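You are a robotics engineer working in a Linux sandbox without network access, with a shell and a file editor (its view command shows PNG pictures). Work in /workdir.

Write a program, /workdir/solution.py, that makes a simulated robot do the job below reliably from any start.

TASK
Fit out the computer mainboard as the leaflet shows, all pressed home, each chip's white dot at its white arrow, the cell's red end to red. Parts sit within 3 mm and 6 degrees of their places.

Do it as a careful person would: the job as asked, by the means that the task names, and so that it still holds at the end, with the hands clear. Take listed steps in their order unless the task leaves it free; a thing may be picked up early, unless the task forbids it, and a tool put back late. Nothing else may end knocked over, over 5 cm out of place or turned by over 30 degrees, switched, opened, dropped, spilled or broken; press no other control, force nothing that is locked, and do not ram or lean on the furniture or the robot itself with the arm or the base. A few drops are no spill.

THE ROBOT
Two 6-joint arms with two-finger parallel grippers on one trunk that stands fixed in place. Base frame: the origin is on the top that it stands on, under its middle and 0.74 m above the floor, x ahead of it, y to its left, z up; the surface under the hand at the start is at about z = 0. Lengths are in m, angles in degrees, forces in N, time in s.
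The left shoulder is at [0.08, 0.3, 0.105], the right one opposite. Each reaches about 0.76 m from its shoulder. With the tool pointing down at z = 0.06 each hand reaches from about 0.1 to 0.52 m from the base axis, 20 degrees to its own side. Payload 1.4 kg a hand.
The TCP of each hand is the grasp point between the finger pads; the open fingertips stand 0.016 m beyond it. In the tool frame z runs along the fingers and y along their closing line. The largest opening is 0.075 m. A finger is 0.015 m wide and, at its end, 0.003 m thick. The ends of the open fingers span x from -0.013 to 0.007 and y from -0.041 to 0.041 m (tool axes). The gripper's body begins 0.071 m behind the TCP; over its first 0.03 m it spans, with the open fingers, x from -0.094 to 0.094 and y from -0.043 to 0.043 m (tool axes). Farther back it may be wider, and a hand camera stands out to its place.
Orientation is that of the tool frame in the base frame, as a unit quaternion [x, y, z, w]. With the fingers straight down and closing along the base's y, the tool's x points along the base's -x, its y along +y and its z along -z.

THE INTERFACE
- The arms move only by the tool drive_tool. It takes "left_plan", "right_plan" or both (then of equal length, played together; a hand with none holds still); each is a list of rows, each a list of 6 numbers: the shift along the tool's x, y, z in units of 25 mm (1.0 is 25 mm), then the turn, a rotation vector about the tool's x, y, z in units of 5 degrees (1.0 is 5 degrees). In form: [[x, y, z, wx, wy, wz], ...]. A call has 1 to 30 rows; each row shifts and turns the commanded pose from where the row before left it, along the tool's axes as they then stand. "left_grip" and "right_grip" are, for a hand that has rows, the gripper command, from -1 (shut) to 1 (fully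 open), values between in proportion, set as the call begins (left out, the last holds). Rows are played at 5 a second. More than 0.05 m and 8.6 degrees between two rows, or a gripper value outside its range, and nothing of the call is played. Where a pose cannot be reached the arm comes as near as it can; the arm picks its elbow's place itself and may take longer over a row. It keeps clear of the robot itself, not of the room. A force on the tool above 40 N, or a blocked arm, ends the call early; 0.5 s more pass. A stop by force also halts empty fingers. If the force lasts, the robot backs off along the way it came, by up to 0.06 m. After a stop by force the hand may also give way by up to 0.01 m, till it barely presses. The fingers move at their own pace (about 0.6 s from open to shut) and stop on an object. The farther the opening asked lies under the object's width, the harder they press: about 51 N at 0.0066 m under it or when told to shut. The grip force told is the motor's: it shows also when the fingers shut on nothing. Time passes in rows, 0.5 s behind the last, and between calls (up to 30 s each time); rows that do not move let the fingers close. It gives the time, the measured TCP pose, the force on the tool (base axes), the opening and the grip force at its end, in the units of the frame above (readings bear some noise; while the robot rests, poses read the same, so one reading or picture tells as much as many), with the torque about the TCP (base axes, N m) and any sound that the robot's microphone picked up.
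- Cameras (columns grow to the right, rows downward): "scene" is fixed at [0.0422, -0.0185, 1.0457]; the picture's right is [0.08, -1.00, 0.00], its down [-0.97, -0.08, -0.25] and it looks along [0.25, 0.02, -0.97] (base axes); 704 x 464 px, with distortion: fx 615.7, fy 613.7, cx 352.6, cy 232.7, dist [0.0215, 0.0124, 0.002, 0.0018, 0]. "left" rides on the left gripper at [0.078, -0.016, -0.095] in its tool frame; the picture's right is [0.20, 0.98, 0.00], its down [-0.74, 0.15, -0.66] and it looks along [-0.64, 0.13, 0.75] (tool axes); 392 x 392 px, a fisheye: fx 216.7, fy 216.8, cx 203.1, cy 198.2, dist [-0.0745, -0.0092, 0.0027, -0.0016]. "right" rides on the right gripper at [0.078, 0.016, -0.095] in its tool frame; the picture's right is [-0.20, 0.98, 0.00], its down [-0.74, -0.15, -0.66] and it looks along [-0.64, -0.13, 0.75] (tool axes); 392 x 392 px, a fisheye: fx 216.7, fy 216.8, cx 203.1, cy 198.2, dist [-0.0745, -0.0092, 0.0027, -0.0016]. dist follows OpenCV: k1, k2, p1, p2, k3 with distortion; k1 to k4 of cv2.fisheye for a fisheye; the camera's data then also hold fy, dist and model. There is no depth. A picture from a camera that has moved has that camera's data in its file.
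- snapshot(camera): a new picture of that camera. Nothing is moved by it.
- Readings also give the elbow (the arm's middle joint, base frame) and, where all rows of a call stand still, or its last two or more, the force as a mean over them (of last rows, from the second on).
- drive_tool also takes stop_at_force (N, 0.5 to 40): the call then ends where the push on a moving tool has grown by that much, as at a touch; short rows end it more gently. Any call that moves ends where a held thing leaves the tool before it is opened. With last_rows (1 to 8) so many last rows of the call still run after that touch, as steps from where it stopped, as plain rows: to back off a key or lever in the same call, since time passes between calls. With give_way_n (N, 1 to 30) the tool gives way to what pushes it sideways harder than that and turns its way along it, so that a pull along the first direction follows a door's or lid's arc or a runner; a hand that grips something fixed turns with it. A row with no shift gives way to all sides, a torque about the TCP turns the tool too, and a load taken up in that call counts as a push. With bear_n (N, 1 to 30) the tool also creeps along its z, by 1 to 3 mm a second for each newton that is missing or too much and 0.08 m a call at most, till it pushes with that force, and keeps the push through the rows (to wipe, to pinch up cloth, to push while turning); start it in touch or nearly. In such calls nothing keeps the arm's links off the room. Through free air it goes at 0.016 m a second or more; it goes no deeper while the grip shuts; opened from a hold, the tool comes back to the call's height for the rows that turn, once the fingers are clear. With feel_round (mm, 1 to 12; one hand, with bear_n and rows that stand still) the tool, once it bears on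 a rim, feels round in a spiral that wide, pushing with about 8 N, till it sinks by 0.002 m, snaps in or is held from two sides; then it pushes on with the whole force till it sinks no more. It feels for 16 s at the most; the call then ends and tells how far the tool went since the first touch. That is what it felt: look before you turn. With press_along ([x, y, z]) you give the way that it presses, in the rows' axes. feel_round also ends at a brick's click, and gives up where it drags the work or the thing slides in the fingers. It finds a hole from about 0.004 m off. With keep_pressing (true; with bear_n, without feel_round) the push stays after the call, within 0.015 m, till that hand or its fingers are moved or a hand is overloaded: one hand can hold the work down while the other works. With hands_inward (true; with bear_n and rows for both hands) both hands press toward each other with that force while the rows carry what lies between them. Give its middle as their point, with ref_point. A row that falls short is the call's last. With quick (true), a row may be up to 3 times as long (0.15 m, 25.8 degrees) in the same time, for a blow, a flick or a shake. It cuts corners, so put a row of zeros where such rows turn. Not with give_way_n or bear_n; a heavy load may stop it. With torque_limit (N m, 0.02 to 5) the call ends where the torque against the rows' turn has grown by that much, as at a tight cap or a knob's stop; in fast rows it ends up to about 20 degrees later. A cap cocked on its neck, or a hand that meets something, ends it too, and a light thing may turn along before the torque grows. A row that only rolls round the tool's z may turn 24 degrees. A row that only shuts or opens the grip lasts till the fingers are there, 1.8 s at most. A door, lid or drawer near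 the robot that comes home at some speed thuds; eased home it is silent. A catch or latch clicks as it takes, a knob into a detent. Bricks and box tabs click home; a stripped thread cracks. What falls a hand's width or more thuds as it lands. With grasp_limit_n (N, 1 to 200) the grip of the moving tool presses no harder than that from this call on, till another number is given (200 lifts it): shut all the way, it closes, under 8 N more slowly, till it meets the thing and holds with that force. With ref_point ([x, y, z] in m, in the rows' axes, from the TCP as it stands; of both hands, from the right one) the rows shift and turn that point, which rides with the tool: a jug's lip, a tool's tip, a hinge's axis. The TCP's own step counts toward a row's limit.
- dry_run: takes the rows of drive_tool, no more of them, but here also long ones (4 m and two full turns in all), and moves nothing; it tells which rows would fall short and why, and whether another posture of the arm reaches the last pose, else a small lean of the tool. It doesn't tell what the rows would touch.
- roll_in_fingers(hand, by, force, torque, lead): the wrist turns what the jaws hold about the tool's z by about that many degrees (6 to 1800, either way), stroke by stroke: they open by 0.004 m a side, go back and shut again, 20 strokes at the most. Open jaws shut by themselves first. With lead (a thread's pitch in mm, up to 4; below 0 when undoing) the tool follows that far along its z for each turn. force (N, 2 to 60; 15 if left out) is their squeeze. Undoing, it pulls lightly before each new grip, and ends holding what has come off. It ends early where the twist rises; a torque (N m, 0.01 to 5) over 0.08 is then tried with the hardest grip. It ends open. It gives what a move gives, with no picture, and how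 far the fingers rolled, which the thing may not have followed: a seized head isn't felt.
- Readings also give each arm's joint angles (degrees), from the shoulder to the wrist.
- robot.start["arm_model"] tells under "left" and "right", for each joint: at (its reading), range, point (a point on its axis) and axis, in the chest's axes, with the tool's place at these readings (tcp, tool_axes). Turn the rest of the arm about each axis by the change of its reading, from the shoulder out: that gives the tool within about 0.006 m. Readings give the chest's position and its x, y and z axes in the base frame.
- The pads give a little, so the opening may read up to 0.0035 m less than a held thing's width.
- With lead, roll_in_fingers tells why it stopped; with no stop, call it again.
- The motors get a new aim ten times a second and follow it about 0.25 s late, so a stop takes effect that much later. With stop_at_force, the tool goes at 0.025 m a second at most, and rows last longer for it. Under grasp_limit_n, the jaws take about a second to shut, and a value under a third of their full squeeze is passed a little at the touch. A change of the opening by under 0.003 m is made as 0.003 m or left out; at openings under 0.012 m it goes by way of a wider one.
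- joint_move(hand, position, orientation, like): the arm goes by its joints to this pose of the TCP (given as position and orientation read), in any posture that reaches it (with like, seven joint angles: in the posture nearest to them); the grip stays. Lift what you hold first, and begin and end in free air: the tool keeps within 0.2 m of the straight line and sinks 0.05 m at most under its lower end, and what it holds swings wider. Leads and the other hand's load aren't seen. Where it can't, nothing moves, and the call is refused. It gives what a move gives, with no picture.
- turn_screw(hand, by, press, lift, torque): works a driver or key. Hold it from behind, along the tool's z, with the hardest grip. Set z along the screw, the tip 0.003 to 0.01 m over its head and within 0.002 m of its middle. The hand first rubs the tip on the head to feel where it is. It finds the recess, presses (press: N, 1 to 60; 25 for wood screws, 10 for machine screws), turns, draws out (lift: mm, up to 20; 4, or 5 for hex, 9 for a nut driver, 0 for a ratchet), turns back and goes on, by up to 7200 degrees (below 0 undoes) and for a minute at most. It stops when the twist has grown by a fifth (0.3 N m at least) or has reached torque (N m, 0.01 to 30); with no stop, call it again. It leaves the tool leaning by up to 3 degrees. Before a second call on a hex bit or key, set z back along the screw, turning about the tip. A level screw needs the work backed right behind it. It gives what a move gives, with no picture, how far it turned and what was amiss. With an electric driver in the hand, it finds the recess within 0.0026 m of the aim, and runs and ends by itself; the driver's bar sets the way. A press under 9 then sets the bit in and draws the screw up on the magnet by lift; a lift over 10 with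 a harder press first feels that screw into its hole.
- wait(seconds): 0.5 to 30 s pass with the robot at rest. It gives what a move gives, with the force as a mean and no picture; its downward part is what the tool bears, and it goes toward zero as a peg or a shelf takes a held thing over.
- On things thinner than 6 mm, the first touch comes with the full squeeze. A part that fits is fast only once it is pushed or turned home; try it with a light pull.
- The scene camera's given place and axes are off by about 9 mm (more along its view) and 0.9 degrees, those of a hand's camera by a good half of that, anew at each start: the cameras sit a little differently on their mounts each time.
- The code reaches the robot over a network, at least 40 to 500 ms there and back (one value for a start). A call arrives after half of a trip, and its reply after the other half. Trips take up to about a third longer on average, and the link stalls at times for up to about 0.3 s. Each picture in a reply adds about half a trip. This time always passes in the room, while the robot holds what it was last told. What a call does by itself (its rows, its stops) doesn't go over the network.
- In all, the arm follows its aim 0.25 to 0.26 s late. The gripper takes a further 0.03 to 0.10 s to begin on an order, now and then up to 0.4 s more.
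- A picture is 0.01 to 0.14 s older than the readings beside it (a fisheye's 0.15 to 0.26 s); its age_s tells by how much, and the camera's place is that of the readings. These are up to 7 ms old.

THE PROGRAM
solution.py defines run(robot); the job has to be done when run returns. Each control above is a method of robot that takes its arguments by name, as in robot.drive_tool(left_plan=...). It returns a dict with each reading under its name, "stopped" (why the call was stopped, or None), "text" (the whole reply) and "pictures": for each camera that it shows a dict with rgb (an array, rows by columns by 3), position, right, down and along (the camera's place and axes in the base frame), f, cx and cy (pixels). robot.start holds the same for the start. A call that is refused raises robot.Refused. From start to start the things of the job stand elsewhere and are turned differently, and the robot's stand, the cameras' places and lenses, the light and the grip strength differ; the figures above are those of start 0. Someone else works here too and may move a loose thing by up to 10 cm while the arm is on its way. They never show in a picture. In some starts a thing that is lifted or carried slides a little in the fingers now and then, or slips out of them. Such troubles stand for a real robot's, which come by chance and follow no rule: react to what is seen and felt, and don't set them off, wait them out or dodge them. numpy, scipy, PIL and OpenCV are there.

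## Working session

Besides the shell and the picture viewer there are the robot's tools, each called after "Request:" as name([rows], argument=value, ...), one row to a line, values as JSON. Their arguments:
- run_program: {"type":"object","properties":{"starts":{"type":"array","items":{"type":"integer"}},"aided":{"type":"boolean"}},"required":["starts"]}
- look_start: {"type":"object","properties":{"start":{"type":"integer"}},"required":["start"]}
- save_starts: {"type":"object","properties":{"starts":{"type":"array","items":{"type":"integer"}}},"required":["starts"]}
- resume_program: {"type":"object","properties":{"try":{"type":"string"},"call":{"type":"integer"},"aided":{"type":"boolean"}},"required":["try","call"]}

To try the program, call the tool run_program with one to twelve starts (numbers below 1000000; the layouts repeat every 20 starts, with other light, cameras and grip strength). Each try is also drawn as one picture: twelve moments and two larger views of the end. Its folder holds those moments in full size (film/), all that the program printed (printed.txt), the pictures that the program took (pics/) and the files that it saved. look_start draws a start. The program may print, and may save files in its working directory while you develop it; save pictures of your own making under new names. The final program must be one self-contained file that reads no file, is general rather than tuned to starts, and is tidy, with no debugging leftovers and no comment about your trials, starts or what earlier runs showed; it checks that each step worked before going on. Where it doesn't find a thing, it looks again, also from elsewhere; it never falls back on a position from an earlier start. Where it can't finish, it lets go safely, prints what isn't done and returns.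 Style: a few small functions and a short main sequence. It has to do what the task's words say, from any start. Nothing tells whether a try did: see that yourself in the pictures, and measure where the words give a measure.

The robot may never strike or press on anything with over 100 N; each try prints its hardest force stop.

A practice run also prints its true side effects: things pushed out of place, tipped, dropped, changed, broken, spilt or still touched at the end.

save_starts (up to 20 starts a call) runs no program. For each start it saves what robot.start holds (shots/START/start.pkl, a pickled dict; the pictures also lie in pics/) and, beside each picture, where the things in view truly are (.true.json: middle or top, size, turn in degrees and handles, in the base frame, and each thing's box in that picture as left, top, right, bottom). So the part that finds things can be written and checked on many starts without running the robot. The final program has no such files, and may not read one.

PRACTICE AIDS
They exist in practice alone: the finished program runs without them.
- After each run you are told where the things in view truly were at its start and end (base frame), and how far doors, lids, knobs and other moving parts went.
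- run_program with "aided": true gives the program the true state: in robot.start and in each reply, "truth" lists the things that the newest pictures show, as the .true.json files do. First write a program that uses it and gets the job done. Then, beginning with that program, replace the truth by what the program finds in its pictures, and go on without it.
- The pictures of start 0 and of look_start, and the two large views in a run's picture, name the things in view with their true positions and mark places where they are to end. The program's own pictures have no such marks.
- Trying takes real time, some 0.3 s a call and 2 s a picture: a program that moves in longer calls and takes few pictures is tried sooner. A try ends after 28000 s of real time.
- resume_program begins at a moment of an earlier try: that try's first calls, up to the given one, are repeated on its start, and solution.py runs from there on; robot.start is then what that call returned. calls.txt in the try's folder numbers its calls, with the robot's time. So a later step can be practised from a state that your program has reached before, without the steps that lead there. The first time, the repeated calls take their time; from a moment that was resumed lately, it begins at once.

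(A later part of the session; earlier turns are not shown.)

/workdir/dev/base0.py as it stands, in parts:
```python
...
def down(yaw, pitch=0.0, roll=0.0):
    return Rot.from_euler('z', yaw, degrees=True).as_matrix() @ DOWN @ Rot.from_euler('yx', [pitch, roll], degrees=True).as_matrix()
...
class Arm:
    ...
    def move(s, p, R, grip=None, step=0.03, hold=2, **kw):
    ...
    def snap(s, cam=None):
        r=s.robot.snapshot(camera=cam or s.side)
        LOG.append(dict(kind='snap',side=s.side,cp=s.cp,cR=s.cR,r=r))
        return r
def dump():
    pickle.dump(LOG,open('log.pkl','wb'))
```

View /workdir/tmp/a.png

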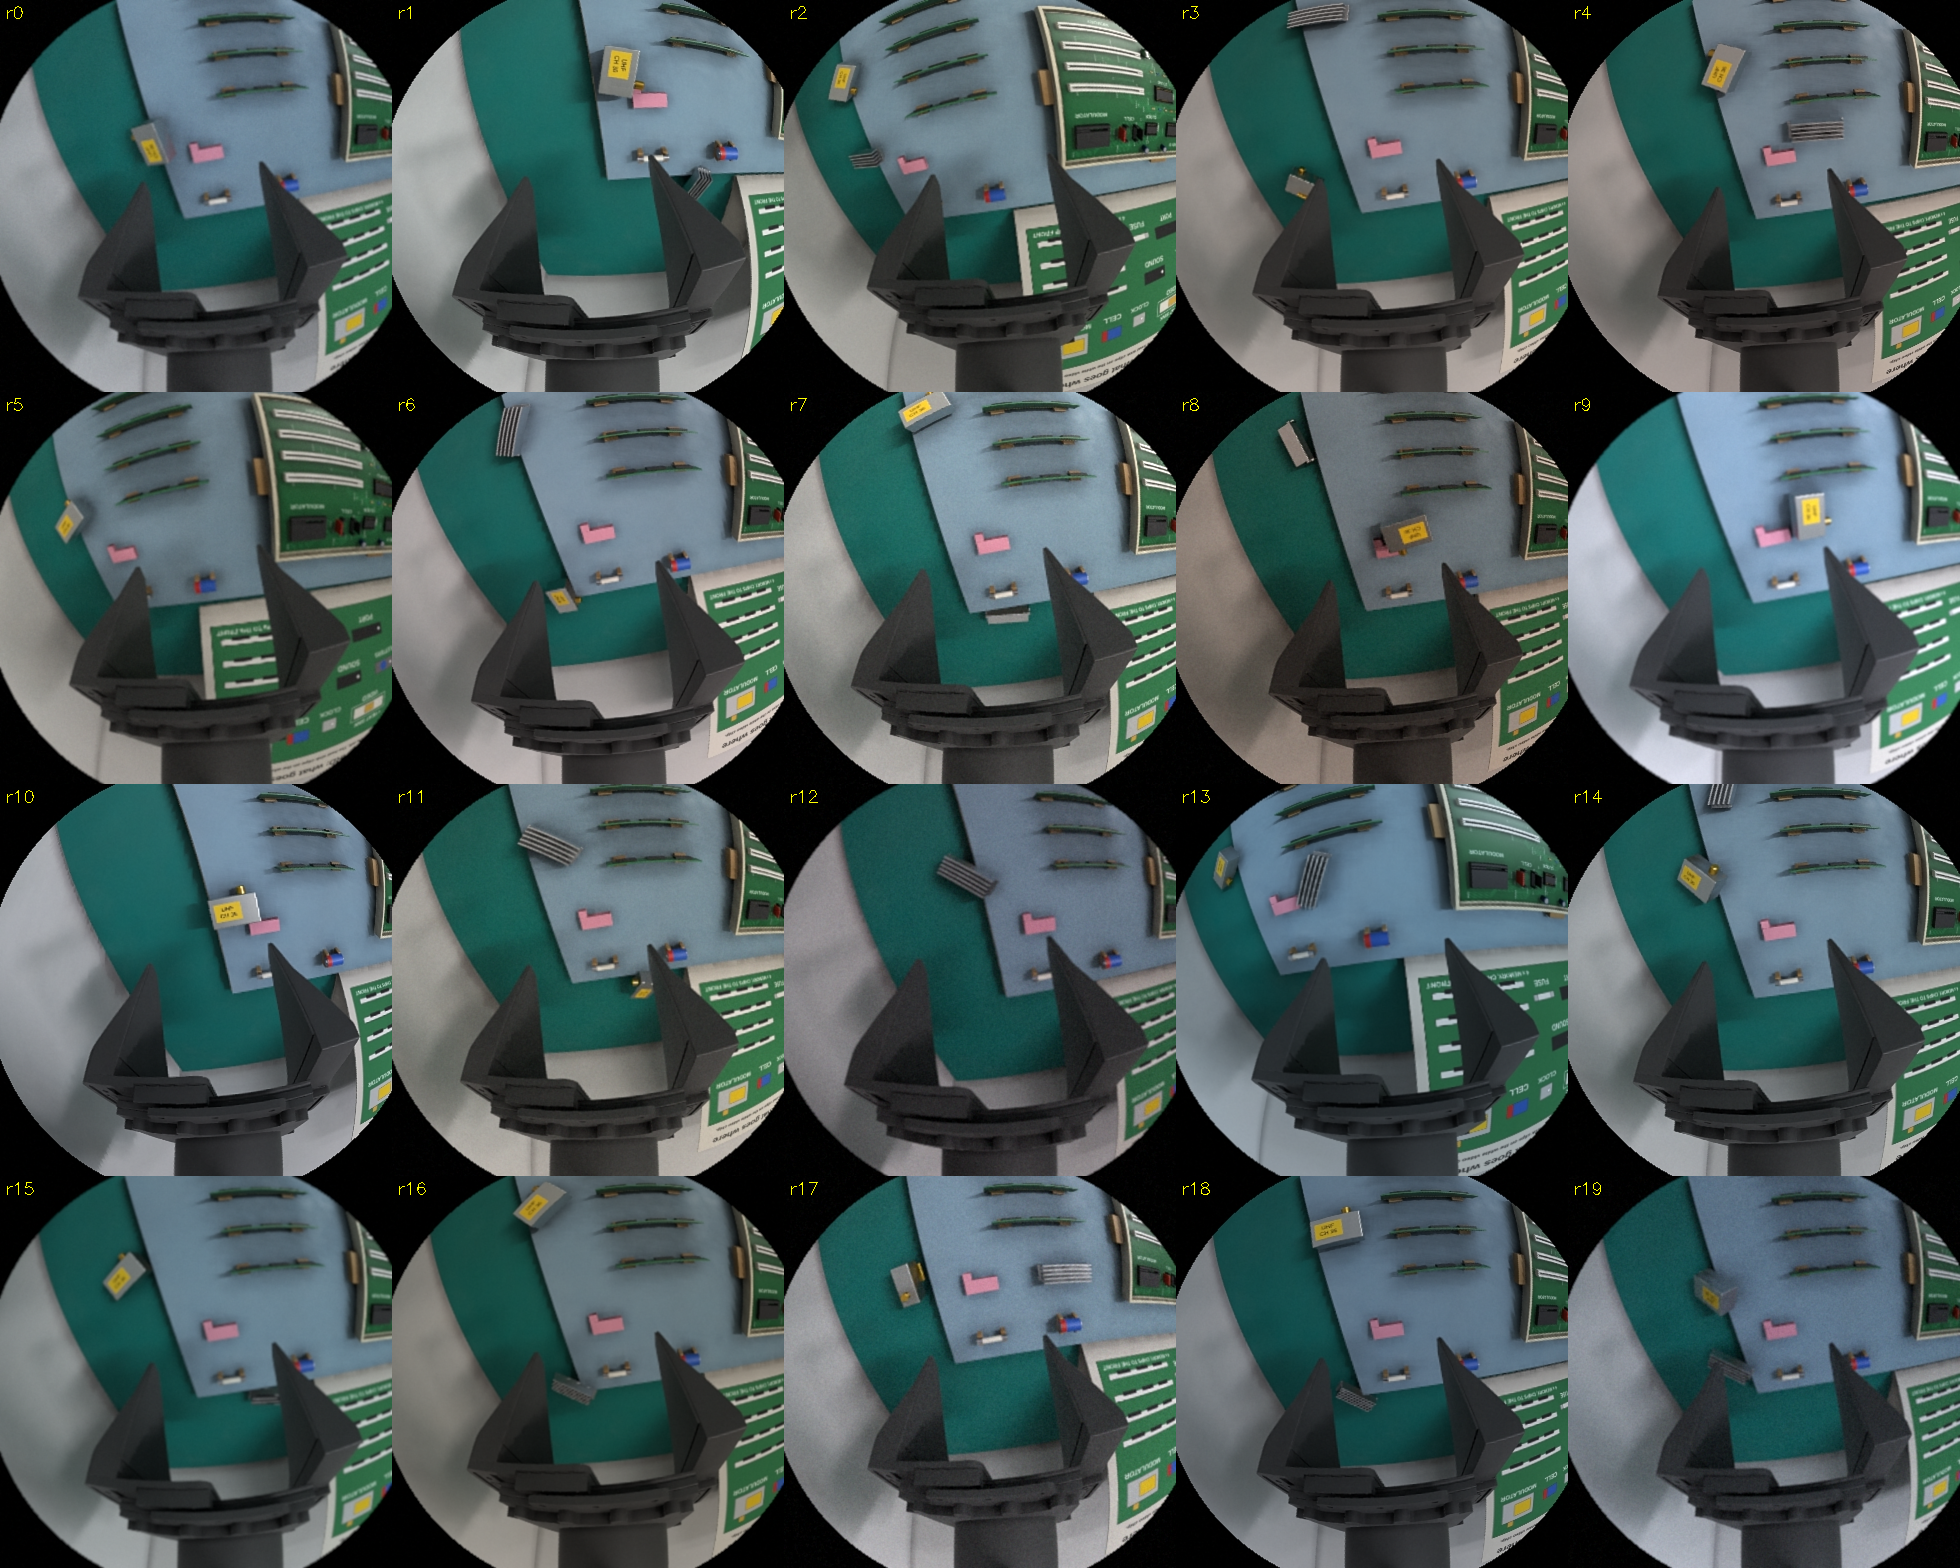

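```bash
cd /workdir; cat > dev/ex2.py <<'E'
def run(robot):
    L=Arm(robot,'left'); Rr=Arm(robot,'right')
    def go(A,x,y,z,yaw,pitch=0,roll=0,grip=None):
        A.move([x,y,z],down(yaw,pitch,roll),grip=grip,hold=3); A.snap()
    try:
        L.move([0.3,0.35,0.15],down(0))
        for a in [(0.42,-0.27,0.08,0),(0.52,-0.25,0.06,0),(0.47,-0.25,0.06,0,-20),(0.47,-0.25,0.07,90),(0.47,-0.18,0.07,90),(0.47,-0.30,0.07,-90),(0.38,-0.27,0.075,-90),(0.30,-0.27,0.075,-60),(0.30,-0.23,0.08,0),(0.23,-0.23,0.07,0),(0.23,-0.23,0.06,0,-25),(0.3,-0.2,0.075,90),(0.34,-0.3,0.08,90),(0.27,-0.27,0.07,90,-20),(0.3,-0.1,0.09,90),
                  (0.41,-0.07,0.075,90),(0.41,-0.02,0.07,90),(0.41,0.03,0.07,90),(0.36,0.06,0.07,90),(0.31,0.08,0.07,90),(0.31,0.02,0.07,90),(0.31,-0.04,0.07,90),(0.36,-0.02,0.12,90),(0.36,-0.02,0.07,135),(0.33,0.03,0.07,135),(0.38,0.03,0.07,45),(0.38,-0.04,0.07,45),(0.33,-0.07,0.07,0),(0.38,-0.07,0.07,0),(0.43,-0.07,0.07,0),(0.41,-0.01,0.07,0),(0.36,-0.01,0.07,0),(0.34,0.04,0.07,0),(0.38,-0.06,0.065,0,-25),(0.32,-0.03,0.065,0,-25),(0.36,-0.1,0.08,-45),(0.40,-0.1,0.07,-70)]:
            go(Rr,*a)
        # small steps
        go(Rr,0.36,-0.04,0.075,90)
        p=np.array([0.36,-0.04,0.075])
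        for ax in range(3):
            for d in [1,1,1,1,-1,-1,-1,-1]:
                p[ax]+=d*0.0007
                Rr.move(p.copy(),down(90),hold=1); Rr.snap()
        for g in (0.5,0,-0.5,-1):
            Rr.move([0.40,-0.14,0.07],down(0),grip=g,hold=5); Rr.snap(); print(Rr.r['right_opening'])
        Rr.move([0.3,-0.3,0.15],down(0),grip=1)
        for a in [(0.36,0.3,0.08,0),(0.45,0.3,0.07,0),(0.28,0.3,0.06,0),(0.28,0.3,0.05,0,-25),(0.36,0.28,0.07,-90),(0.30,0.22,0.06,-90),(0.42,0.22,0.06,-90),(0.36,0.14,0.08,-90),(0.41,0.08,0.07,-90),(0.36,0.06,0.07,-90),(0.31,0.08,0.07,-90),(0.31,0.0,0.07,-90),(0.36,0.0,0.07,-90),(0.36,0.08,0.07,-135),(0.38,0.08,0.07,-45),(0.34,0.12,0.07,0),(0.39,0.12,0.07,0),(0.44,0.12,0.07,0),(0.43,0.06,0.07,0),(0.38,0.06,0.07,0),(0.34,0.10,0.065,0,-25),(0.36,0.12,0.07,60)]:
            go(L,*a)
        for g in (0.5,0,-0.5,-1):
            L.move([0.40,0.2,0.07],down(0),grip=g,hold=5); L.snap(); print(L.r['left_opening'])
    finally:
        dump()
E
cat dev/base0.py dev/ex2.py > solution.py
```

```text
(no output)
```

Request:
run_program(starts=[14,18], aided=true)

```text
start 14: the program ran to its end; ended at 216 s after 186 calls; force stops 0; side effects: none; picture: runs/004_start14/film.png
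truly, at the start (base frame, m): processor chip middle [0.393, 0.258, 0.024], turned -90.0 degrees; video chip middle [0.323, 0.346, 0.024], turned -90.0 degrees; clock crystal middle [0.253, 0.346, 0.024], turned -90.0 degrees; red-spot program chip middle [0.323, 0.258, 0.024], turned -90.0 degrees; blue-spot program chip middle [0.393, 0.346, 0.024], turned -90.0 degrees; sound chip middle [0.463, 0.258, 0.024], turned -90.0 degrees; port chip middle [0.463, 0.346, 0.024], turned -90.0 degrees; port chip middle [0.253, 0.258, 0.024], turned 90.0 degrees; clock cell middle [0.477, -0.209, 0.027], turned -90.0 degrees; ceramic fuse middle [0.482, -0.294, 0.026], turned -90.0 degrees; modulator can middle [0.345, -0.349, 0.019], turned 39.0 degrees; memory module middle [0.243, -0.229, 0.024], turned -90.0 degrees; memory module middle [0.282, -0.229, 0.024], turned -90.0 degrees; memory module middle [0.321, -0.229, 0.024], turned -90.0 degrees; memory module middle [0.36, -0.229, 0.024], turned -90.0 degrees; heat sink middle [0.256, -0.307, 0.023], turned -21.0 degrees
truly, at the end (base frame, m): processor chip middle [0.393, 0.258, 0.024], turned -90.0 degrees; video chip middle [0.323, 0.346, 0.024], turned -90.0 degrees; clock crystal middle [0.253, 0.346, 0.024], turned -90.0 degrees; red-spot program chip middle [0.323, 0.258, 0.024], turned -90.0 degrees; blue-spot program chip middle [0.393, 0.346, 0.024], turned -90.0 degrees; sound chip middle [0.463, 0.258, 0.024], turned -90.0 degrees; port chip middle [0.463, 0.346, 0.024], turned -90.0 degrees; port chip middle [0.253, 0.258, 0.024], turned 90.0 degrees; clock cell middle [0.477, -0.209, 0.027], turned -90.0 degrees; ceramic fuse middle [0.482, -0.294, 0.026], turned -90.0 degrees; modulator can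 middle [0.345, -0.349, 0.019], turned 39.0 degrees; memory module middle [0.243, -0.229, 0.024], turned -90.0 degrees; memory module middle [0.282, -0.229, 0.024], turned -90.0 degrees; memory module middle [0.321, -0.229, 0.024], turned -90.0 degrees; memory module middle [0.36, -0.229, 0.024], turned -90.0 degrees; heat sink middle [0.256, -0.307, 0.023], turned -21.0 degrees
[46.3, 22.1, 0.0, 91.2, 67.1, 89.4, -43.4] stop None []
left t 178.1 cmd [0.31 0.   0.07] err [ 0.8 -2.4 -2.1] rot [-0.6483  0.3242  0.1621] F [-0.9, 3.0, -0.5] q [53.8, 35.7, 0.0, 70.5, 73.4, 89.4, -36.0] stop None []
left t 180.2 cmd [0.36 0.   0.07] err [ 0.8 -3.1 -0.8] rot [-0.6479 -0.      0.4049] F [-2.4, 2.8, -0.4] q [48.9, 44.7, 0.0, 55.1, 79.7, 89.5, -40.7] stop None []
left t 183.0 cmd [0.36 0.08 0.07] err [ 1.7 -0.6 -0.9] rot [0.4856 0.3252 0.178 ] F [1.3, -1.5, -0.3] q [43.0, 22.9, 0.0, 89.7, 68.0, 90.1, -91.9] stop None []
left t 187.1 cmd [0.38 0.08 0.07] err [ 1.4 -1.1  0.9] rot [-0.0877 -0.2118 -0.178 ] F [-1.6, 1.0, -0.1] q [35.6, 37.3, 0.0, 67.2, 75.2, 90.1, -9.5] stop None []
left t 190.0 cmd [0.34 0.12 0.07] err [ 0.3 -2.7 -1.8] rot [0.3438 0.2292 0.    ] F [1.8, -1.2, 0.0] q [29.5, 23.3, 0.0, 89.3, 67.7, 90.2, 29.5] stop None []
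left t 192.1 cmd [0.39 0.12 0.07] err [ 0.1 -1.7  0.1] rot [ 0.     -0.5729  0.4584] F [-3.1, 1.1, -0.7] q [25.9, 32.5, 0.0, 75.0, 71.9, 90.2, 26.3] stop None []
left t 194.2 cmd [0.44 0.12 0.07] err [ 1.  -0.9  0.6] rot [ 0.     -0.6875  0.4584] F [-2.8, 1.6, -1.7] q [23.1, 45.4, 0.0, 53.6, 80.4, 90.3, 23.5] stop None []
left t 196.5 cmd [0.43 0.06 0.07] err [ 1.2 -0.1  0.5] rot [-0.1146 -0.573   0.2292] F [-3.1, 2.6, -1.8] q [30.1, 52.3, 0.0, 41.3, 85.9, 90.2, 30.3] stop None []
left t 198.6 cmd [0.38 0.06 0.07] err [ 1.4  1.8 -1. ] rot [0.3438 0.2292 0.2292] F [2.5, -2.3, 0.6] q [33.1, 38.7, 0.0, 65.4, 76.2, 90.1, 33.3] stop None []
left t 201.1 cmd [0.34  0.1   0.065] err [2.9 1.  0.7] rot [-0.0248  0.2903  0.1119] F [1.7, -1.2, 0.7] q [38.1, 7.1, 0.0, 110.9, 42.1, 105.0, 35.6] stop None []
left t 204.6 cmd [0.36 0.12 0.07] err [ 2.  -0.9 -1. ] rot [ 0.271  -0.2403  0.1006] F [-2.0, 1.3, -0.1] q [23.9, 18.9, 0.0, 95.3, 65.7, 90.3, 84.0] stop None []
left t 208.3 cmd [0.4  0.2  0.07] err [ 2.3 -1.9  1.8] rot [-0.2292 -0.3438  0.4584] F [-2.9, 0.9, -0.6] q [14.7, 28.7, 0.0, 80.6, 70.3, 90.0, 15.1] stop None []
0.056
left t 210.8 cmd [0.4  0.2  0.07] err [ 2.4 -1.7  1.8] rot [ 0.1146 -0.4584  0.3438] F [-1.2, 0.9, -0.2] q [14.8, 28.7, 0.0, 80.6, 70.3, 90.2, 15.1] stop None []
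0.0381
left t 213.3 cmd [0.4  0.2  0.07] err [ 2.4 -1.5  1.9] rot [-0.2292 -0.4584  0.2292] F [-0.7, 0.4, 0.6] q [14.6, 28.7, 0.0, 80.6, 70.3, 89.9, 15.0] stop None []
0.019
left t 215.8 cmd [0.4  0.2  0.07] err [ 2.5 -1.4  1.8] rot [ 0.1146 -0.4584  0.3438] F [-0.5, 1.0, -0.4] q [14.7, 28.7, 0.0, 80.6, 70.3, 90.2, 15.0] stop None []
0.0

start 18: the program ran to its end; ended at 272 s after 186 calls; force stops 0; side effects: none; picture: runs/004_start18/film.png
truly, at the start (base frame, m): processor chip middle [0.393, 0.258, 0.024], turned -90.0 degrees; video chip middle [0.323, 0.346, 0.024], turned -90.0 degrees; clock crystal middle [0.253, 0.346, 0.024], turned -90.0 degrees; red-spot program chip middle [0.323, 0.258, 0.024], turned -90.0 degrees; blue-spot program chip middle [0.393, 0.346, 0.024], turned -90.0 degrees; sound chip middle [0.463, 0.258, 0.024], turned -90.0 degrees; port chip middle [0.463, 0.346, 0.024], turned -90.0 degrees; port chip middle [0.253, 0.258, 0.024], turned 90.0 degrees; clock cell middle [0.477, -0.209, 0.027], turned -90.0 degrees; ceramic fuse middle [0.482, -0.294, 0.026], turned -90.0 degrees; modulator can middle [0.305, -0.317, 0.023], turned 87.0 degrees; memory module middle [0.243, -0.229, 0.024], turned -90.0 degrees; memory module middle [0.282, -0.229, 0.024], turned -90.0 degrees; memory module middle [0.321, -0.229, 0.024], turned -90.0 degrees; memory module middle [0.36, -0.229, 0.024], turned -90.0 degrees; heat sink middle [0.517, -0.354, 0.009], turned 45.0 degrees
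truly, at the end (base frame, m): processor chip middle [0.393, 0.258, 0.024], turned -90.0 degrees; video chip middle [0.323, 0.346, 0.024], turned -90.0 degrees; red-spot program chip middle [0.323, 0.258, 0.024], turned -90.0 degrees; blue-spot program chip middle [0.393, 0.346, 0.024], turned -90.0 degrees; sound chip middle [0.463, 0.258, 0.024], turned -90.0 degrees; port chip middle [0.463, 0.346, 0.024], turned -90.0 degrees; port chip middle [0.253, 0.258, 0.024], turned 90.0 degrees; clock cell middle [0.477, -0.209, 0.027], turned -90.0 degrees; ceramic fuse middle [0.482, -0.294, 0.026], turned -90.0 degrees; modulator can middle [0.305, -0.317, 0.023], turned 87.0 degrees; memory module middle [0.243, -0.229, 0.024], turned -90.0 degrees; memory module middle [0.282, -0.229, 0.024], turned -90.0 degrees; memory module middle [0.321, -0.229, 0.024], turned -90.0 degrees; memory module middle [0.36, -0.229, 0.024], turned -90.0 degrees; heat sink middle [0.517, -0.354, 0.009], turned 45.0 degrees; computer mainboard middle [0.363, 0.026, 0.027], turned -90.0 degrees
 21.3, 0.0, 92.4, 66.6, 89.0, -43.7] stop None []
left t 225.7 cmd [0.31 0.   0.07] err [-2.9 -0.2  0.1] rot [-0.8914  0.4052  0.1621] F [-1.6, 2.5, -0.8] q [54.0, 34.7, 0.0, 71.6, 73.3, 89.1, -36.0] stop None []
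left t 228.3 cmd [0.36 0.   0.07] err [-4.1 -2.3 -0.4] rot [-0.8914  0.2431  0.1621] F [-2.5, 2.4, -0.3] q [49.2, 43.6, 0.0, 57.0, 79.0, 89.2, -40.7] stop None []
left t 231.9 cmd [0.36 0.08 0.07] err [-1.  -0.3 -1.5] rot [0.3614 0.0257 0.0282] F [1.3, -1.5, 1.0] q [43.3, 22.2, 0.0, 90.9, 67.2, 90.2, -91.7] stop None []
left t 236.6 cmd [0.38 0.08 0.07] err [-0.3 -0.4  0.7] rot [-0.2993 -0.124  -0.3895] F [-3.1, 1.6, -0.8] q [35.6, 36.8, 0.0, 68.1, 74.8, 89.9, -9.8] stop None []
left t 240.2 cmd [0.34 0.12 0.07] err [-1.  -0.4 -1.6] rot [ 0.3438  0.2292 -0.2292] F [1.2, -1.2, 0.3] q [29.3, 22.8, 0.0, 90.1, 67.4, 90.1, 29.1] stop None []
left t 242.8 cmd [0.39 0.12 0.07] err [-1.2 -0.9  1.5] rot [ 0.     -0.4584  0.2292] F [-2.2, 0.3, -0.7] q [26.0, 32.3, 0.0, 75.2, 72.1, 90.2, 26.2] stop None []
left t 245.5 cmd [0.44 0.12 0.07] err [-1.  -1.5  2.3] rot [ 0.1146 -0.4584  0.2292] F [-2.2, 0.7, -1.0] q [23.3, 45.2, 0.0, 53.7, 80.8, 90.3, 23.5] stop None []
left t 248.3 cmd [0.43 0.06 0.07] err [ 0.3 -0.5  2. ] rot [-0.1146 -0.4584  0.1146] F [-2.4, 2.2, -1.9] q [30.2, 52.2, 0.0, 41.0, 86.2, 90.1, 30.3] stop None []
left t 251.1 cmd [0.38 0.06 0.07] err [ 0.4  2.6 -2.7] rot [0.2292 0.2292 0.1146] F [2.2, -1.0, 0.8] q [33.1, 38.4, 0.0, 66.3, 75.5, 90.0, 33.2] stop None []
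left t 254.2 cmd [0.34  0.1   0.065] err [ 0.3  0.1 -2.8] rot [-0.0623  0.6263 -0.2487] F [2.2, -1.0, 0.5] q [38.4, 7.1, 0.0, 111.8, 41.4, 104.7, 35.6] stop None []
left t 258.2 cmd [0.36 0.12 0.07] err [-0.4 -0.9  0.5] rot [ 0.1719 -0.2977 -0.6666] F [-2.2, 0.7, 0.6] q [24.1, 18.3, 0.0, 95.6, 65.9, 90.3, 83.5] stop None []
left t 262.4 cmd [0.4  0.2  0.07] err [ 0.2 -1.7  0.2] rot [ 0.     -0.2292 -0.1146] F [-1.6, -0.9, -0.3] q [14.9, 28.4, 0.0, 81.3, 70.0, 90.0, 14.7] stop None []
0.0561
left t 265.5 cmd [0.4  0.2  0.07] err [ 0.3 -1.6  0.2] rot [ 0.     -0.3438 -0.1146] F [0.7, -1.0, 0.8] q [14.9, 28.4, 0.0, 81.4, 70.0, 90.1, 14.7] stop None []
0.0381
left t 268.6 cmd [0.4  0.2  0.07] err [ 0.1 -1.5 -0.2] rot [ 0.     -0.1146 -0.1146] F [0.9, -1.1, -0.1] q [14.8, 28.6, 0.0, 81.2, 70.1, 90.1, 14.7] stop None []
0.0189
left t 271.5 cmd [0.4  0.2  0.07] err [ 0.1 -1.4 -0.2] rot [ 0.     -0.1146 -0.1146] F [0.6, -0.6, 0.1] q [14.8, 28.6, 0.0, 81.2, 70.1, 90.1, 14.7] stop None []
0.0
```

```bash
cd /workdir; for s in 14 18; do sed -n 39,64p runs/004_start$s/printed.txt | cut -c1-125; done; python3 - <<'E'
import pickle
L=pickle.load(open('runs/004_start18/log.pkl','rb'))
seen=set()
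for e in L:
    for t in e['r'].get('truth') or []:
        if t['name'] not in seen: seen.add(t['name']); print(t) if 'board' in t['name'] or 'leaf' in t['name'] else None
print(seen)
E
```

```text
right t 97.2 cmd [ 0.36  -0.04   0.075] err [  53.3 -203.6   60.2] rot [ 14.23   -18.1496 -58.0277] F [-1.3, -0.5, -0.6] q [1
right t 98.7 cmd [ 0.3607 -0.04    0.075 ] err [  53.1 -203.9   60.1] rot [ 14.218  -18.1344 -57.5533] F [-0.6, 0.5, 0.1] q [
right t 100.2 cmd [ 0.3614 -0.04    0.075 ] err [  52.4 -204.5   60. ] rot [ 14.1389 -18.2272 -57.6627] F [-0.5, -0.6, -1.2] 
right t 101.7 cmd [ 0.3621 -0.04    0.075 ] err [  52.6 -205.    60.5] rot [ 14.3013 -18.2171 -57.5456] F [0.2, -0.2, 1.0] q 
right t 103.2 cmd [ 0.3628 -0.04    0.075 ] err [  51.9 -205.    60.5] rot [ 14.2159 -18.3019 -57.5447] F [0.3, 0.2, 0.1] q [
right t 104.7 cmd [ 0.3621 -0.04    0.075 ] err [  52.5 -205.    60.5] rot [ 14.2159 -18.3019 -57.5447] F [0.8, 0.5, 0.8] q [
right t 106.2 cmd [ 0.3614 -0.04    0.075 ] err [  53.2 -205.    60.5] rot [ 14.2159 -18.3019 -57.5447] F [0.6, 0.2, -0.1] q 
right t 107.7 cmd [ 0.3607 -0.04    0.075 ] err [  53.7 -204.5   60.4] rot [ 14.1265 -18.2112 -57.442 ] F [0.7, -0.3, 0.1] q 
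right t 109.2 cmd [ 0.36  -0.04   0.075] err [  54.3 -203.6   60.5] rot [ 14.1265 -18.2112 -57.442 ] F [1.5, 0.3, 0.5] q [12.
right t 110.7 cmd [ 0.36   -0.0393  0.075 ] err [  54.3 -204.2   60.4] rot [ 14.2887 -18.2011 -57.325 ] F [-0.2, -0.5, 0.2] q
right t 112.2 cmd [ 0.36   -0.0386  0.075 ] err [  54.3 -204.5   60.4] rot [ 14.2887 -18.2011 -57.325 ] F [-0.8, -0.7, 0.1] q
right t 113.7 cmd [ 0.36   -0.0379  0.075 ] err [  54.7 -204.4   59.9] rot [ 14.2887 -18.2011 -57.325 ] F [-1.6, -0.6, 0.5] q
right t 115.2 cmd [ 0.36   -0.0372  0.075 ] err [  55.1 -204.7   60.9] rot [ 14.295  -18.2091 -57.4353] F [-3.2, -0.3, -0.3] 
right t 116.7 cmd [ 0.36   -0.0379  0.075 ] err [  55.2 -204.3   61. ] rot [ 14.295  -18.2091 -57.4353] F [-0.4, -0.7, 0.2] q
right t 118.2 cmd [ 0.36   -0.0386  0.075 ] err [  55.1 -203.9   60.9] rot [ 14.2929 -18.3766 -57.4267] F [0.5, 0.6, 0.1] q [
right t 119.7 cmd [ 0.36   -0.0393  0.075 ] err [  55.1 -203.2   60.9] rot [ 14.2929 -18.3766 -57.4267] F [0.7, 0.7, 0.8] q [
right t 121.2 cmd [ 0.36  -0.04   0.075] err [  55.1 -202.5   60.8] rot [ 14.2929 -18.3766 -57.4267] F [0.6, 0.5, -0.2] q [12
right t 122.7 cmd [ 0.36   -0.04    0.0757] err [  54.5 -202.6   59.6] rot [ 14.1203 -18.2032 -57.3317] F [0.0, -0.1, -0.5] q
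right t 124.2 cmd [ 0.36   -0.04    0.0764] err [  54.2 -202.9   58.9] rot [ 14.1265 -18.2112 -57.442 ] F [0.3, 0.2, -0.1] q 
right t 125.7 cmd [ 0.36   -0.04    0.0771] err [  54.2 -202.9   58.2] rot [ 14.1265 -18.2112 -57.442 ] F [1.0, 0.5, 0.0] q [
right t 127.2 cmd [ 0.36   -0.04    0.0778] err [  53.5 -203.2   57.4] rot [ 14.1286 -18.0437 -57.4504] F [-0.1, 0.4, 0.1] q 
right t 128.7 cmd [ 0.36   -0.04    0.0771] err [  53.5 -203.4   58.2] rot [ 14.1286 -18.0437 -57.4504] F [1.8, 0.1, 0.6] q [
right t 130.2 cmd [ 0.36   -0.04    0.0764] err [  53.5 -203.4   58.9] rot [ 14.1286 -18.0437 -57.4504] F [1.0, -0.2, 0.1] q 
right t 131.7 cmd [ 0.36   -0.04    0.0757] err [  53.5 -203.4   59.6] rot [ 14.1286 -18.0437 -57.4504] F [0.7, 1.0, 0.3] q [
right t 133.2 cmd [ 0.36  -0.04   0.075] err [  53.7 -203.3   60.3] rot [ 14.0432 -18.1285 -57.4495] F [0.7, 0.4, 0.6] q [12.
right t 137.7 cmd [ 0.4  -0.14  0.07] err [ -42.8 -189.1   31.3] rot [ 13.4746 -18.1667 -57.2671] F [0.7, 1.0, 1.6] q [-16.1,
right t 119.9 cmd [ 0.36  -0.04   0.075] err [  55.1 -202.    57.9] rot [ 14.2987 -17.3627 -57.6202] F [-1.3, -0.2, -0.3] q [
right t 122.0 cmd [ 0.3607 -0.04    0.075 ] err [  54.4 -202.    57.9] rot [ 14.2987 -17.3627 -57.6202] F [-1.0, -1.2, 0.2] q
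right t 124.2 cmd [ 0.3614 -0.04    0.075 ] err [  54.  -202.9   57.7] rot [ 14.2092 -17.2722 -57.5173] F [-1.5, -0.8, 0.1] q
right t 126.2 cmd [ 0.3621 -0.04    0.075 ] err [  53.4 -202.9   57.8] rot [ 14.2092 -17.2722 -57.5173] F [-1.3, -0.3, -0.3] 
right t 128.4 cmd [ 0.3628 -0.04    0.075 ] err [  53.2 -203.7   57.7] rot [ 14.1239 -17.3571 -57.5165] F [-1.7, 0.0, -0.9] q
right t 130.5 cmd [ 0.3621 -0.04    0.075 ] err [  53.9 -203.7   57.7] rot [ 14.1239 -17.3571 -57.5165] F [-2.2, 0.1, -1.7] q
right t 132.7 cmd [ 0.3614 -0.04    0.075 ] err [  55.2 -202.4   57.9] rot [ 14.2928 -17.3555 -57.2563] F [-0.5, -0.5, 0.1] q
right t 134.7 cmd [ 0.3607 -0.04    0.075 ] err [  55.9 -202.4   57.9] rot [ 14.2928 -17.3555 -57.2563] F [-1.5, -0.5, -0.3] 
right t 136.8 cmd [ 0.36  -0.04   0.075] err [  56.5 -201.9   58.2] rot [ 14.2928 -17.3555 -57.2563] F [-0.8, 0.1, 0.0] q [11
right t 138.9 cmd [ 0.36   -0.0393  0.075 ] err [  56.6 -202.5   58.2] rot [ 14.2928 -17.3555 -57.2563] F [-1.0, -0.8, 0.7] q
right t 141.0 cmd [ 0.36   -0.0386  0.075 ] err [  56.7 -203.1   58.2] rot [ 14.2928 -17.3555 -57.2563] F [-1.0, -0.6, -1.2] 
right t 143.1 cmd [ 0.36   -0.0379  0.075 ] err [  56.7 -203.7   58.3] rot [ 14.2928 -17.3555 -57.2563] F [-1.2, -0.8, -0.6] 
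right t 145.1 cmd [ 0.36   -0.0372  0.075 ] err [  57.7 -203.2   58.5] rot [ 14.2928 -17.3555 -57.2563] F [-1.6, -1.1, -0.8] 
right t 147.3 cmd [ 0.36   -0.0379  0.075 ] err [  57.7 -202.6   58.6] rot [ 14.2928 -17.3555 -57.2563] F [-1.0, 0.0, 0.5] q 
right t 149.3 cmd [ 0.36   -0.0386  0.075 ] err [  57.4 -203.2   57.6] rot [ 14.2029 -17.2646 -57.407 ] F [-4.0, -0.2, -2.9] 
right t 151.4 cmd [ 0.36   -0.0393  0.075 ] err [  57.1 -201.4   57.7] rot [ 14.2096 -17.2727 -57.2636] F [0.9, -0.1, 0.4] q 
right t 153.5 cmd [ 0.36  -0.04   0.075] err [  57.1 -201.2   57.6] rot [ 14.1135 -17.1742 -57.3041] F [1.5, 0.3, 0.3] q [12.
right t 155.6 cmd [ 0.36   -0.04    0.0757] err [  57.  -200.9   56.8] rot [ 14.2096 -17.2727 -57.2636] F [1.2, -0.4, 0.5] q 
right t 157.7 cmd [ 0.36   -0.04    0.0764] err [  56.5 -200.5   56.4] rot [ 14.2096 -17.2727 -57.2636] F [5.1, -0.7, 1.2] q 
right t 159.9 cmd [ 0.36   -0.04    0.0771] err [  55.9 -200.7   55.5] rot [ 14.1135 -17.1742 -57.3041] F [6.3, 0.6, 1.1] q [
right t 162.0 cmd [ 0.36   -0.04    0.0778] err [  55.5 -200.5   55.6] rot [ 14.2096 -17.2727 -57.2636] F [-2.6, -1.3, -1.7] 
right t 164.0 cmd [ 0.36   -0.04    0.0771] err [  55.6 -201.7   56.3] rot [ 14.1135 -17.1742 -57.3041] F [1.5, 1.4, -0.3] q 
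right t 166.1 cmd [ 0.36   -0.04    0.0764] err [  55.4 -201.4   56.8] rot [ 14.1263 -17.1898 -57.271 ] F [1.4, 0.6, -0.2] q 
right t 168.2 cmd [ 0.36   -0.04    0.0757] err [  55.5 -201.9   57.4] rot [ 14.1135 -17.1742 -57.3041] F [0.1, 0.2, 1.0] q [
right t 170.3 cmd [ 0.36  -0.04   0.075] err [  55.5 -201.6   57.9] rot [ 14.1135 -17.1742 -57.3041] F [0.4, -0.6, 0.3] q [12
right t 175.4 cmd [ 0.4  -0.14  0.07] err [ -41.8 -187.4   29.4] rot [ 13.8276 -17.4348 -57.2343] F [0.3, 1.0, 0.3] q [-16.0,
{'name': 'computer mainboard', 'centre': [0.363, 0.026, 0.027], 'size': [0.314, 0.178, 0.027], 'yaw': -90.0, 'tilt': 0, 'foot_top_z': [0.014, 0.041]}
{'blue-spot program chip', 'heat sink', 'video chip', 'port chip', 'ceramic fuse', 'memory module', 'red-spot program chip', 'clock cell', 'modulator can', 'clock crystal', 'computer mainboard', 'monitor plug', 'processor chip', 'sound chip'}
```

```bash
cd /workdir; sed -n 2,39p runs/004_start14/printed.txt | cut -c1-200 | awk '{$1=$1};1' | cut -c1-170; python3 - <<'E'
import pickle,numpy as np
L=pickle.load(open('runs/004_start14/log.pkl','rb'))
n=0
for e in L:
    if e['kind']=='move':
        t=[l for l in e['r']['text'].split('\n') if not l.startswith(('left_','right_','chest','time'))]
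        if t and n<12 and any('allow' not in l for l in t): print(e['cp'],t); n+=1
E
```

```text
right t 3.6 cmd [ 0.42 -0.27 0.08] err [ 1.1 -0.8 4.5] rot [ 0.2292 -0.2292 0.1146] F [-0.6, 0.8, 1.5] q [4.1, 30.2, 0.0, 75.4, 74.2, 89.8, 4.0] stop None []
right t 5.5 cmd [ 0.52 -0.25 0.06] err [-20.7 -4.5 5.8] rot [ 0.2292 -0.2292 0.1146] F [-5.2, 0.3, -2.7] q [5.3, 55.5, 0.0, 36.3, 87.9, 89.8, 5.2] stop None []
right t 7.8 cmd [ 0.47 -0.25 0.06] err [-19.2 -5.8 2.7] rot [0.073 0.077 0.2456] F [1.8, -0.6, 0.2] q [6.7, 19.0, 0.0, 96.4, 44.8, 92.1, 6.1] stop None []
right t 11.9 cmd [ 0.47 -0.25 0.07] err [-20.3 -4.1 4.3] rot [ 0.2431 -0.081 -0.1621] F [-0.7, 0.2, -0.1] q [12.9, 29.1, 0.0, 79.4, 71.4, 89.8, -76.9] stop None []
right t 14.2 cmd [ 0.47 -0.18 0.07] err [-20.2 -5.2 4.1] rot [ 0.4052 -0.2431 0.1621] F [-1.9, -1.7, 0.0] q [22.0, 34.0, 0.0, 71.9, 73.8, 89.7, -68.1] stop None []
right t 20.5 cmd [ 0.47 -0.3 0.07] err [-21.1 -3.3 2.5] rot [-0. 0.1621 0.4862] F [-1.1, 0.0, -1.6] q [-6.9, 27.6, 0.0, 82.2, 70.5, 90.0, 82.6] stop None []
right t 23.0 cmd [ 0.38 -0.27 0.075] err [-22.5 -6.2 0.6] rot [-0. 0.3242 0.3242] F [1.7, -1.2, 0.5] q [-3.9, 7.1, 0.0, 108.4, 64.8, 90.0, 85.8] stop None []
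right t 25.5 cmd [ 0.3 -0.27 0.075] err [-19.4 -4.7 3.4] rot [ 0. 0. -0.4139] F [1.5, 0.1, -0.3] q [-3.1, -5.4, 0.0, 120.4, 65.0, 90.0, 57.3] stop None []
right t 28.8 cmd [ 0.3 -0.23 0.08] err [-20.9 -5.8 2. ] rot [ 0.1146 0.1146 -0.4584] F [-2.6, -0.7, -0.4] q [13.6, 0.7, 0.0, 113.8, 65.6, 89.9, 14.1] stop None []
right t 31.1 cmd [ 0.23 -0.23 0.07] err [-19.7 -8.3 0. ] rot [0. 0.2292 0. ] F [2.3, 0.5, 0.1] q [17.5, -13.7, 0.0, 129.2, 64.7, 89.9, 17.5] stop None []
right t 33.6 cmd [ 0.23 -0.23 0.06] err [-19.9 -6. 2.9] rot [0.0871 0.0419 0.1367] F [0.6, 0.4, 1.4] q [27.9, -38.6, 0.0, 144.8, 51.3, 101.2, 25.5] stop None []
right t 35.3 cmd [ 0.3 -0.2 0.075] err [-78.5 -31.7 -13.3] rot [ 15.6502 -16.3496 -73.442 ] F [-1.7, -0.7, -2.0] q [27.3, -31.2, 0.0, 141.5, 49.9, 97.3, 10.4] stop None [
right t 36.6 cmd [ 0.34 -0.3 0.08] err [-118.6 68.2 -18.3] rot [ 15.6557 -16.3554 -73.5557] F [-1.2, -0.2, -1.0] q [27.3, -31.2, 0.0, 141.5, 49.9, 97.3, 10.4] stop None [
right t 38.9 cmd [ 0.27 -0.27 0.07] err [-35.9 117.8 -5.8] rot [ 16.7466 -16.1354 -73.1765] F [-0.3, -1.0, 0.8] q [53.8, -32.8, 0.0, 147.5, 31.6, 116.0, 29.5] stop None [
right t 41.8 cmd [ 0.3 -0.1 0.09] err [ 87.2 -35.4 52.1] rot [ 16.3487 -16.5235 -73.263 ] F [-2.2, -0.2, -1.6] q [28.8, 11.2, 0.0, 88.3, 60.1, 97.7, 11.7] stop None []
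right t 44.2 cmd [ 0.41 -0.07 0.075] err [ 39.1 -166.8 70.8] rot [ 16.3523 -16.7021 -73.3668] F [-1.8, -0.6, -1.7] q [10.3, 16.5, 0.0, 81.1, 60.7, 91.1, -5.6] stop None [
right t 46.4 cmd [ 0.41 -0.02 0.07] err [ 84.4 -202.5 87.1] rot [ 16.5252 -16.5252 -73.0081] F [-3.4, -1.0, -0.4] q [11.1, 29.0, 0.0, 60.8, 68.4, 91.2, -5.2] stop None []
right t 47.9 cmd [0.41 0.03 0.07] err [ 122.9 -244. 105.3] rot [ 16.5117 -16.3369 -73.0357] F [-4.4, -1.8, -1.5] q [11.2, 50.5, 0.0, 19.2, 88.7, 91.2, -5.0] stop None []
right t 49.2 cmd [0.36 0.06 0.07] err [ 172.3 -267.7 105.9] rot [ 16.8643 -16.5148 -72.8747] F [-2.4, -0.6, -0.4] q [11.9, 50.6, 0.0, 18.8, 88.7, 91.2, -4.5] stop None []
right t 50.5 cmd [0.31 0.08 0.07] err [ 222.5 -278.7 103.9] rot [ 16.9737 -16.6237 -73.3194] F [2.3, 0.6, 1.0] q [12.9, 51.1, 0.0, 18.5, 88.4, 91.6, -3.1] stop None []
right t 52.6 cmd [0.31 0.02 0.07] err [ 171.4 -232.3 82.5] rot [ 16.9737 -16.6237 -73.3194] F [1.5, 0.8, 1.6] q [12.7, 25.4, 0.0, 67.3, 65.2, 91.6, -3.2] stop None []
right t 54.7 cmd [ 0.31 -0.04 0.07] err [ 117.5 -187.6 59. ] rot [ 16.7058 -16.5309 -73.4706] F [2.0, 0.8, 1.3] q [12.3, 11.7, 0.0, 91.0, 55.4, 91.5, -3.6] stop None []
right t 57.0 cmd [ 0.36 -0.02 0.12] err [ 78.5 -255.2 67.1] rot [ 16.7232 -16.8983 -73.547 ] F [-2.7, 0.6, -1.2] q [4.5, 14.2, 0.0, 74.6, 69.0, 89.0, -10.7] stop None []
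right t 59.9 cmd [ 0.36 -0.02 0.07] err [ 98.9 -253.5 70. ] rot [ 16.7674 -16.4598 -73.5913] F [1.1, 0.2, -0.6] q [8.8, 13.6, 0.0, 87.6, 57.0, 90.2, -51.7] stop None []
right t 62.0 cmd [0.33 0.03 0.07] err [ 165.1 -261.6 86.8] rot [ 17.2542 -16.5176 -73.1433] F [-1.4, -0.8, -0.7] q [13.8, 24.0, 0.0, 69.9, 63.9, 91.8, -47.4] stop None []
right t 66.1 cmd [0.38 0.03 0.07] err [ 129.4 -305.8 88.5] rot [ 16.5874 -16.7998 -72.8163] F [3.5, -0.3, 2.0] q [-0.8, 29.8, 0.0, 60.0, 68.4, 86.8, 28.7] stop None []
right t 68.4 cmd [ 0.38 -0.04 0.07] err [ 66. -256.4 62.3] rot [ 16.6021 -16.8147 -73.2905] F [1.6, 0.5, 1.5] q [-4.2, 13.5, 0.0, 88.7, 56.2, 85.6, 25.9] stop None []
right t 71.3 cmd [ 0.33 -0.07 0.07] err [ 75.4 -185.9 49.4] rot [ 16.9557 -16.7082 -73.2686] F [0.8, 0.2, -0.5] q [-1.4, -0.8, 0.0, 110.2, 48.8, 86.4, 73.5] stop None []
right t 73.3 cmd [ 0.38 -0.07 0.07] err [ 37.7 -235.8 52. ] rot [ 16.5791 -16.9502 -73.3685] F [-0.7, 0.8, -1.1] q [-10.4, 3.1, 0.0, 105.5, 50.3, 83.4, 65.3] stop None []
right t 75.5 cmd [ 0.43 -0.07 0.07] err [ 0.3 -283.3 55.5] rot [ 16.6996 -17.0707 -73.3543] F [-2.5, 1.2, -0.3] q [-18.0, 8.3, 0.0, 98.8, 52.6, 80.8, 58.1] stop None []
right t 77.8 cmd [ 0.41 -0.01 0.07] err [ 68.5 -305.5 77.2] rot [ 17.1951 -16.9477 -72.9863] F [-2.1, 0.1, -1.6] q [-10.4, 16.4, 0.0, 84.2, 58.0, 83.0, 65.0] stop None []
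right t 79.9 cmd [ 0.36 -0.01 0.07] err [ 105.8 -257.8 73.1] rot [ 16.9363 -16.3181 -73.0608] F [1.0, -0.8, 0.7] q [-3.1, 12.5, 0.0, 90.0, 56.0, 85.5, 71.7] stop None []
right t 82.0 cmd [0.34 0.04 0.07] err [ 162.4 -273.3 92.2] rot [ 17.062 -16.6911 -73.1936] F [-2.0, -0.9, -1.8] q [2.1, 20.9, 0.0, 74.9, 62.0, 87.5, 76.8] stop None []
right t 84.4 cmd [ 0.38 -0.06 0.065] err [ 48.2 -241.3 56.2] rot [ 16.6408 -16.5519 -73.347 ] F [1.9, 1.0, 1.9] q [3.7, -1.4, 0.0, 111.1, 43.1, 112.8, 77.3] stop None []
right t 86.7 cmd [ 0.32 -0.03 0.065] err [ 116.6 -206.5 64.2] rot [ 16.8527 -16.4016 -73.1606] F [-1.9, -0.6, -1.9] q [15.2, 3.7, 0.0, 103.5, 50.4, 117.4, 88.7] stop None
right t 89.8 cmd [ 0.36 -0.1 0.08] err [ 21.8 -191.6 40.2] rot [ 16.4776 -16.7218 -72.9781] F [0.9, -0.2, 1.3] q [-8.9, -11.6, 0.0, 122.2, 48.4, 84.0, 111.1] stop None []
right t 91.3 cmd [ 0.4 -0.1 0.07] err [ -12.5 -208.2 48.6] rot [ 13.6895 -18.8396 -57.2578] F [-4.2, 1.8, -3.0] q [-11.8, -11.2, 0.0, 122.8, 47.2, 83.1, 117.5] stop None 
right t 97.2 cmd [ 0.36 -0.04 0.075] err [ 53.3 -203.6 60.2] rot [ 14.23 -18.1496 -58.0277] F [-1.3, -0.5, -0.6] q [12.0, 7.3, 0.0, 95.0, 55.6, 91.2, -19.4] stop None []
[ 0.52 -0.25  0.06] ['right hand out of reach, approached as far as the arm can: row 4 (row 4: joint 4 at its end (1 is at the shoulder); short by 0.021 m and 0.0 degrees)', "right joints allow a turn about the tool's z of: [110.0, -120.0]"]
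[ 0.3   -0.2    0.075] ["right hand out of reach, approached as far as the arm can: row 3 (row 3: the arm would meet the robot's body; short by 0.006 m and 7.0 degrees)", "right joints allow a turn about the tool's z of: [110.0, 0.0]"]
[ 0.34 -0.3   0.08] ["right hand out of reach, approached as far as the arm can: row 1 (row 1: the arm would meet the robot's body; short by 0.028 m and 0.0 degrees)", "right joints allow a turn about the tool's z of: [110.0, 0.0]"]
[0.41 0.03 0.07] ['right hand out of reach, approached as far as the arm can: row 2 (row 2: joint 4 at its end (1 is at the shoulder); short by 0.006 m and 0.0 degrees)', "right joints allow a turn about the tool's z of: [120.0, -110.0]"]
[0.36 0.06 0.07] ['right hand out of reach, approached as far as the arm can: row 1 (row 1: joint 4 at its end (1 is at the shoulder); short by 0.026 m and 0.0 degrees)', "right joints allow a turn about the tool's z of: [120.0, -110.0]"]
[0.31 0.08 0.07] ['right hand out of reach, approached as far as the arm can: row 1 (row 1: joint 4 at its end (1 is at the shoulder); short by 0.018 m and 0.0 degrees)', "right joints allow a turn about the tool's z of: [120.0, -110.0]"]
[ 0.4  -0.1   0.07] ['right hand out of reach, approached as far as the arm can: row 2 (row 2: joint 6 at its end (1 is at the shoulder); short by 0.004 m and 3.0 degrees)', "right joints allow a turn about the tool's z of: [0.0, -250.0]"]
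[ 0.3  -0.3   0.15] ["right joints allow a turn about the tool's z of: [10.0, -20.0]", 'stops so far: 1', "stopped in row 8 (right hand): the arm was blocked (arm near the robot's body); the commanded pose is now the measured one"]
[0.36 0.3  0.08] ["left joints allow a turn about the tool's z of: [120.0, -120.0]", 'stops so far: 1']
[0.45 0.3  0.07] ["left joints allow a turn about the tool's z of: [120.0, -120.0]", 'stops so far: 1']
[0.28 0.3  0.06] ["left joints allow a turn about the tool's z of: [120.0, -120.0]", 'stops so far: 1']
[0.28 0.3  0.05] ["left joints allow a turn about the tool's z of: [130.0, -130.0]", 'stops so far: 1']
```

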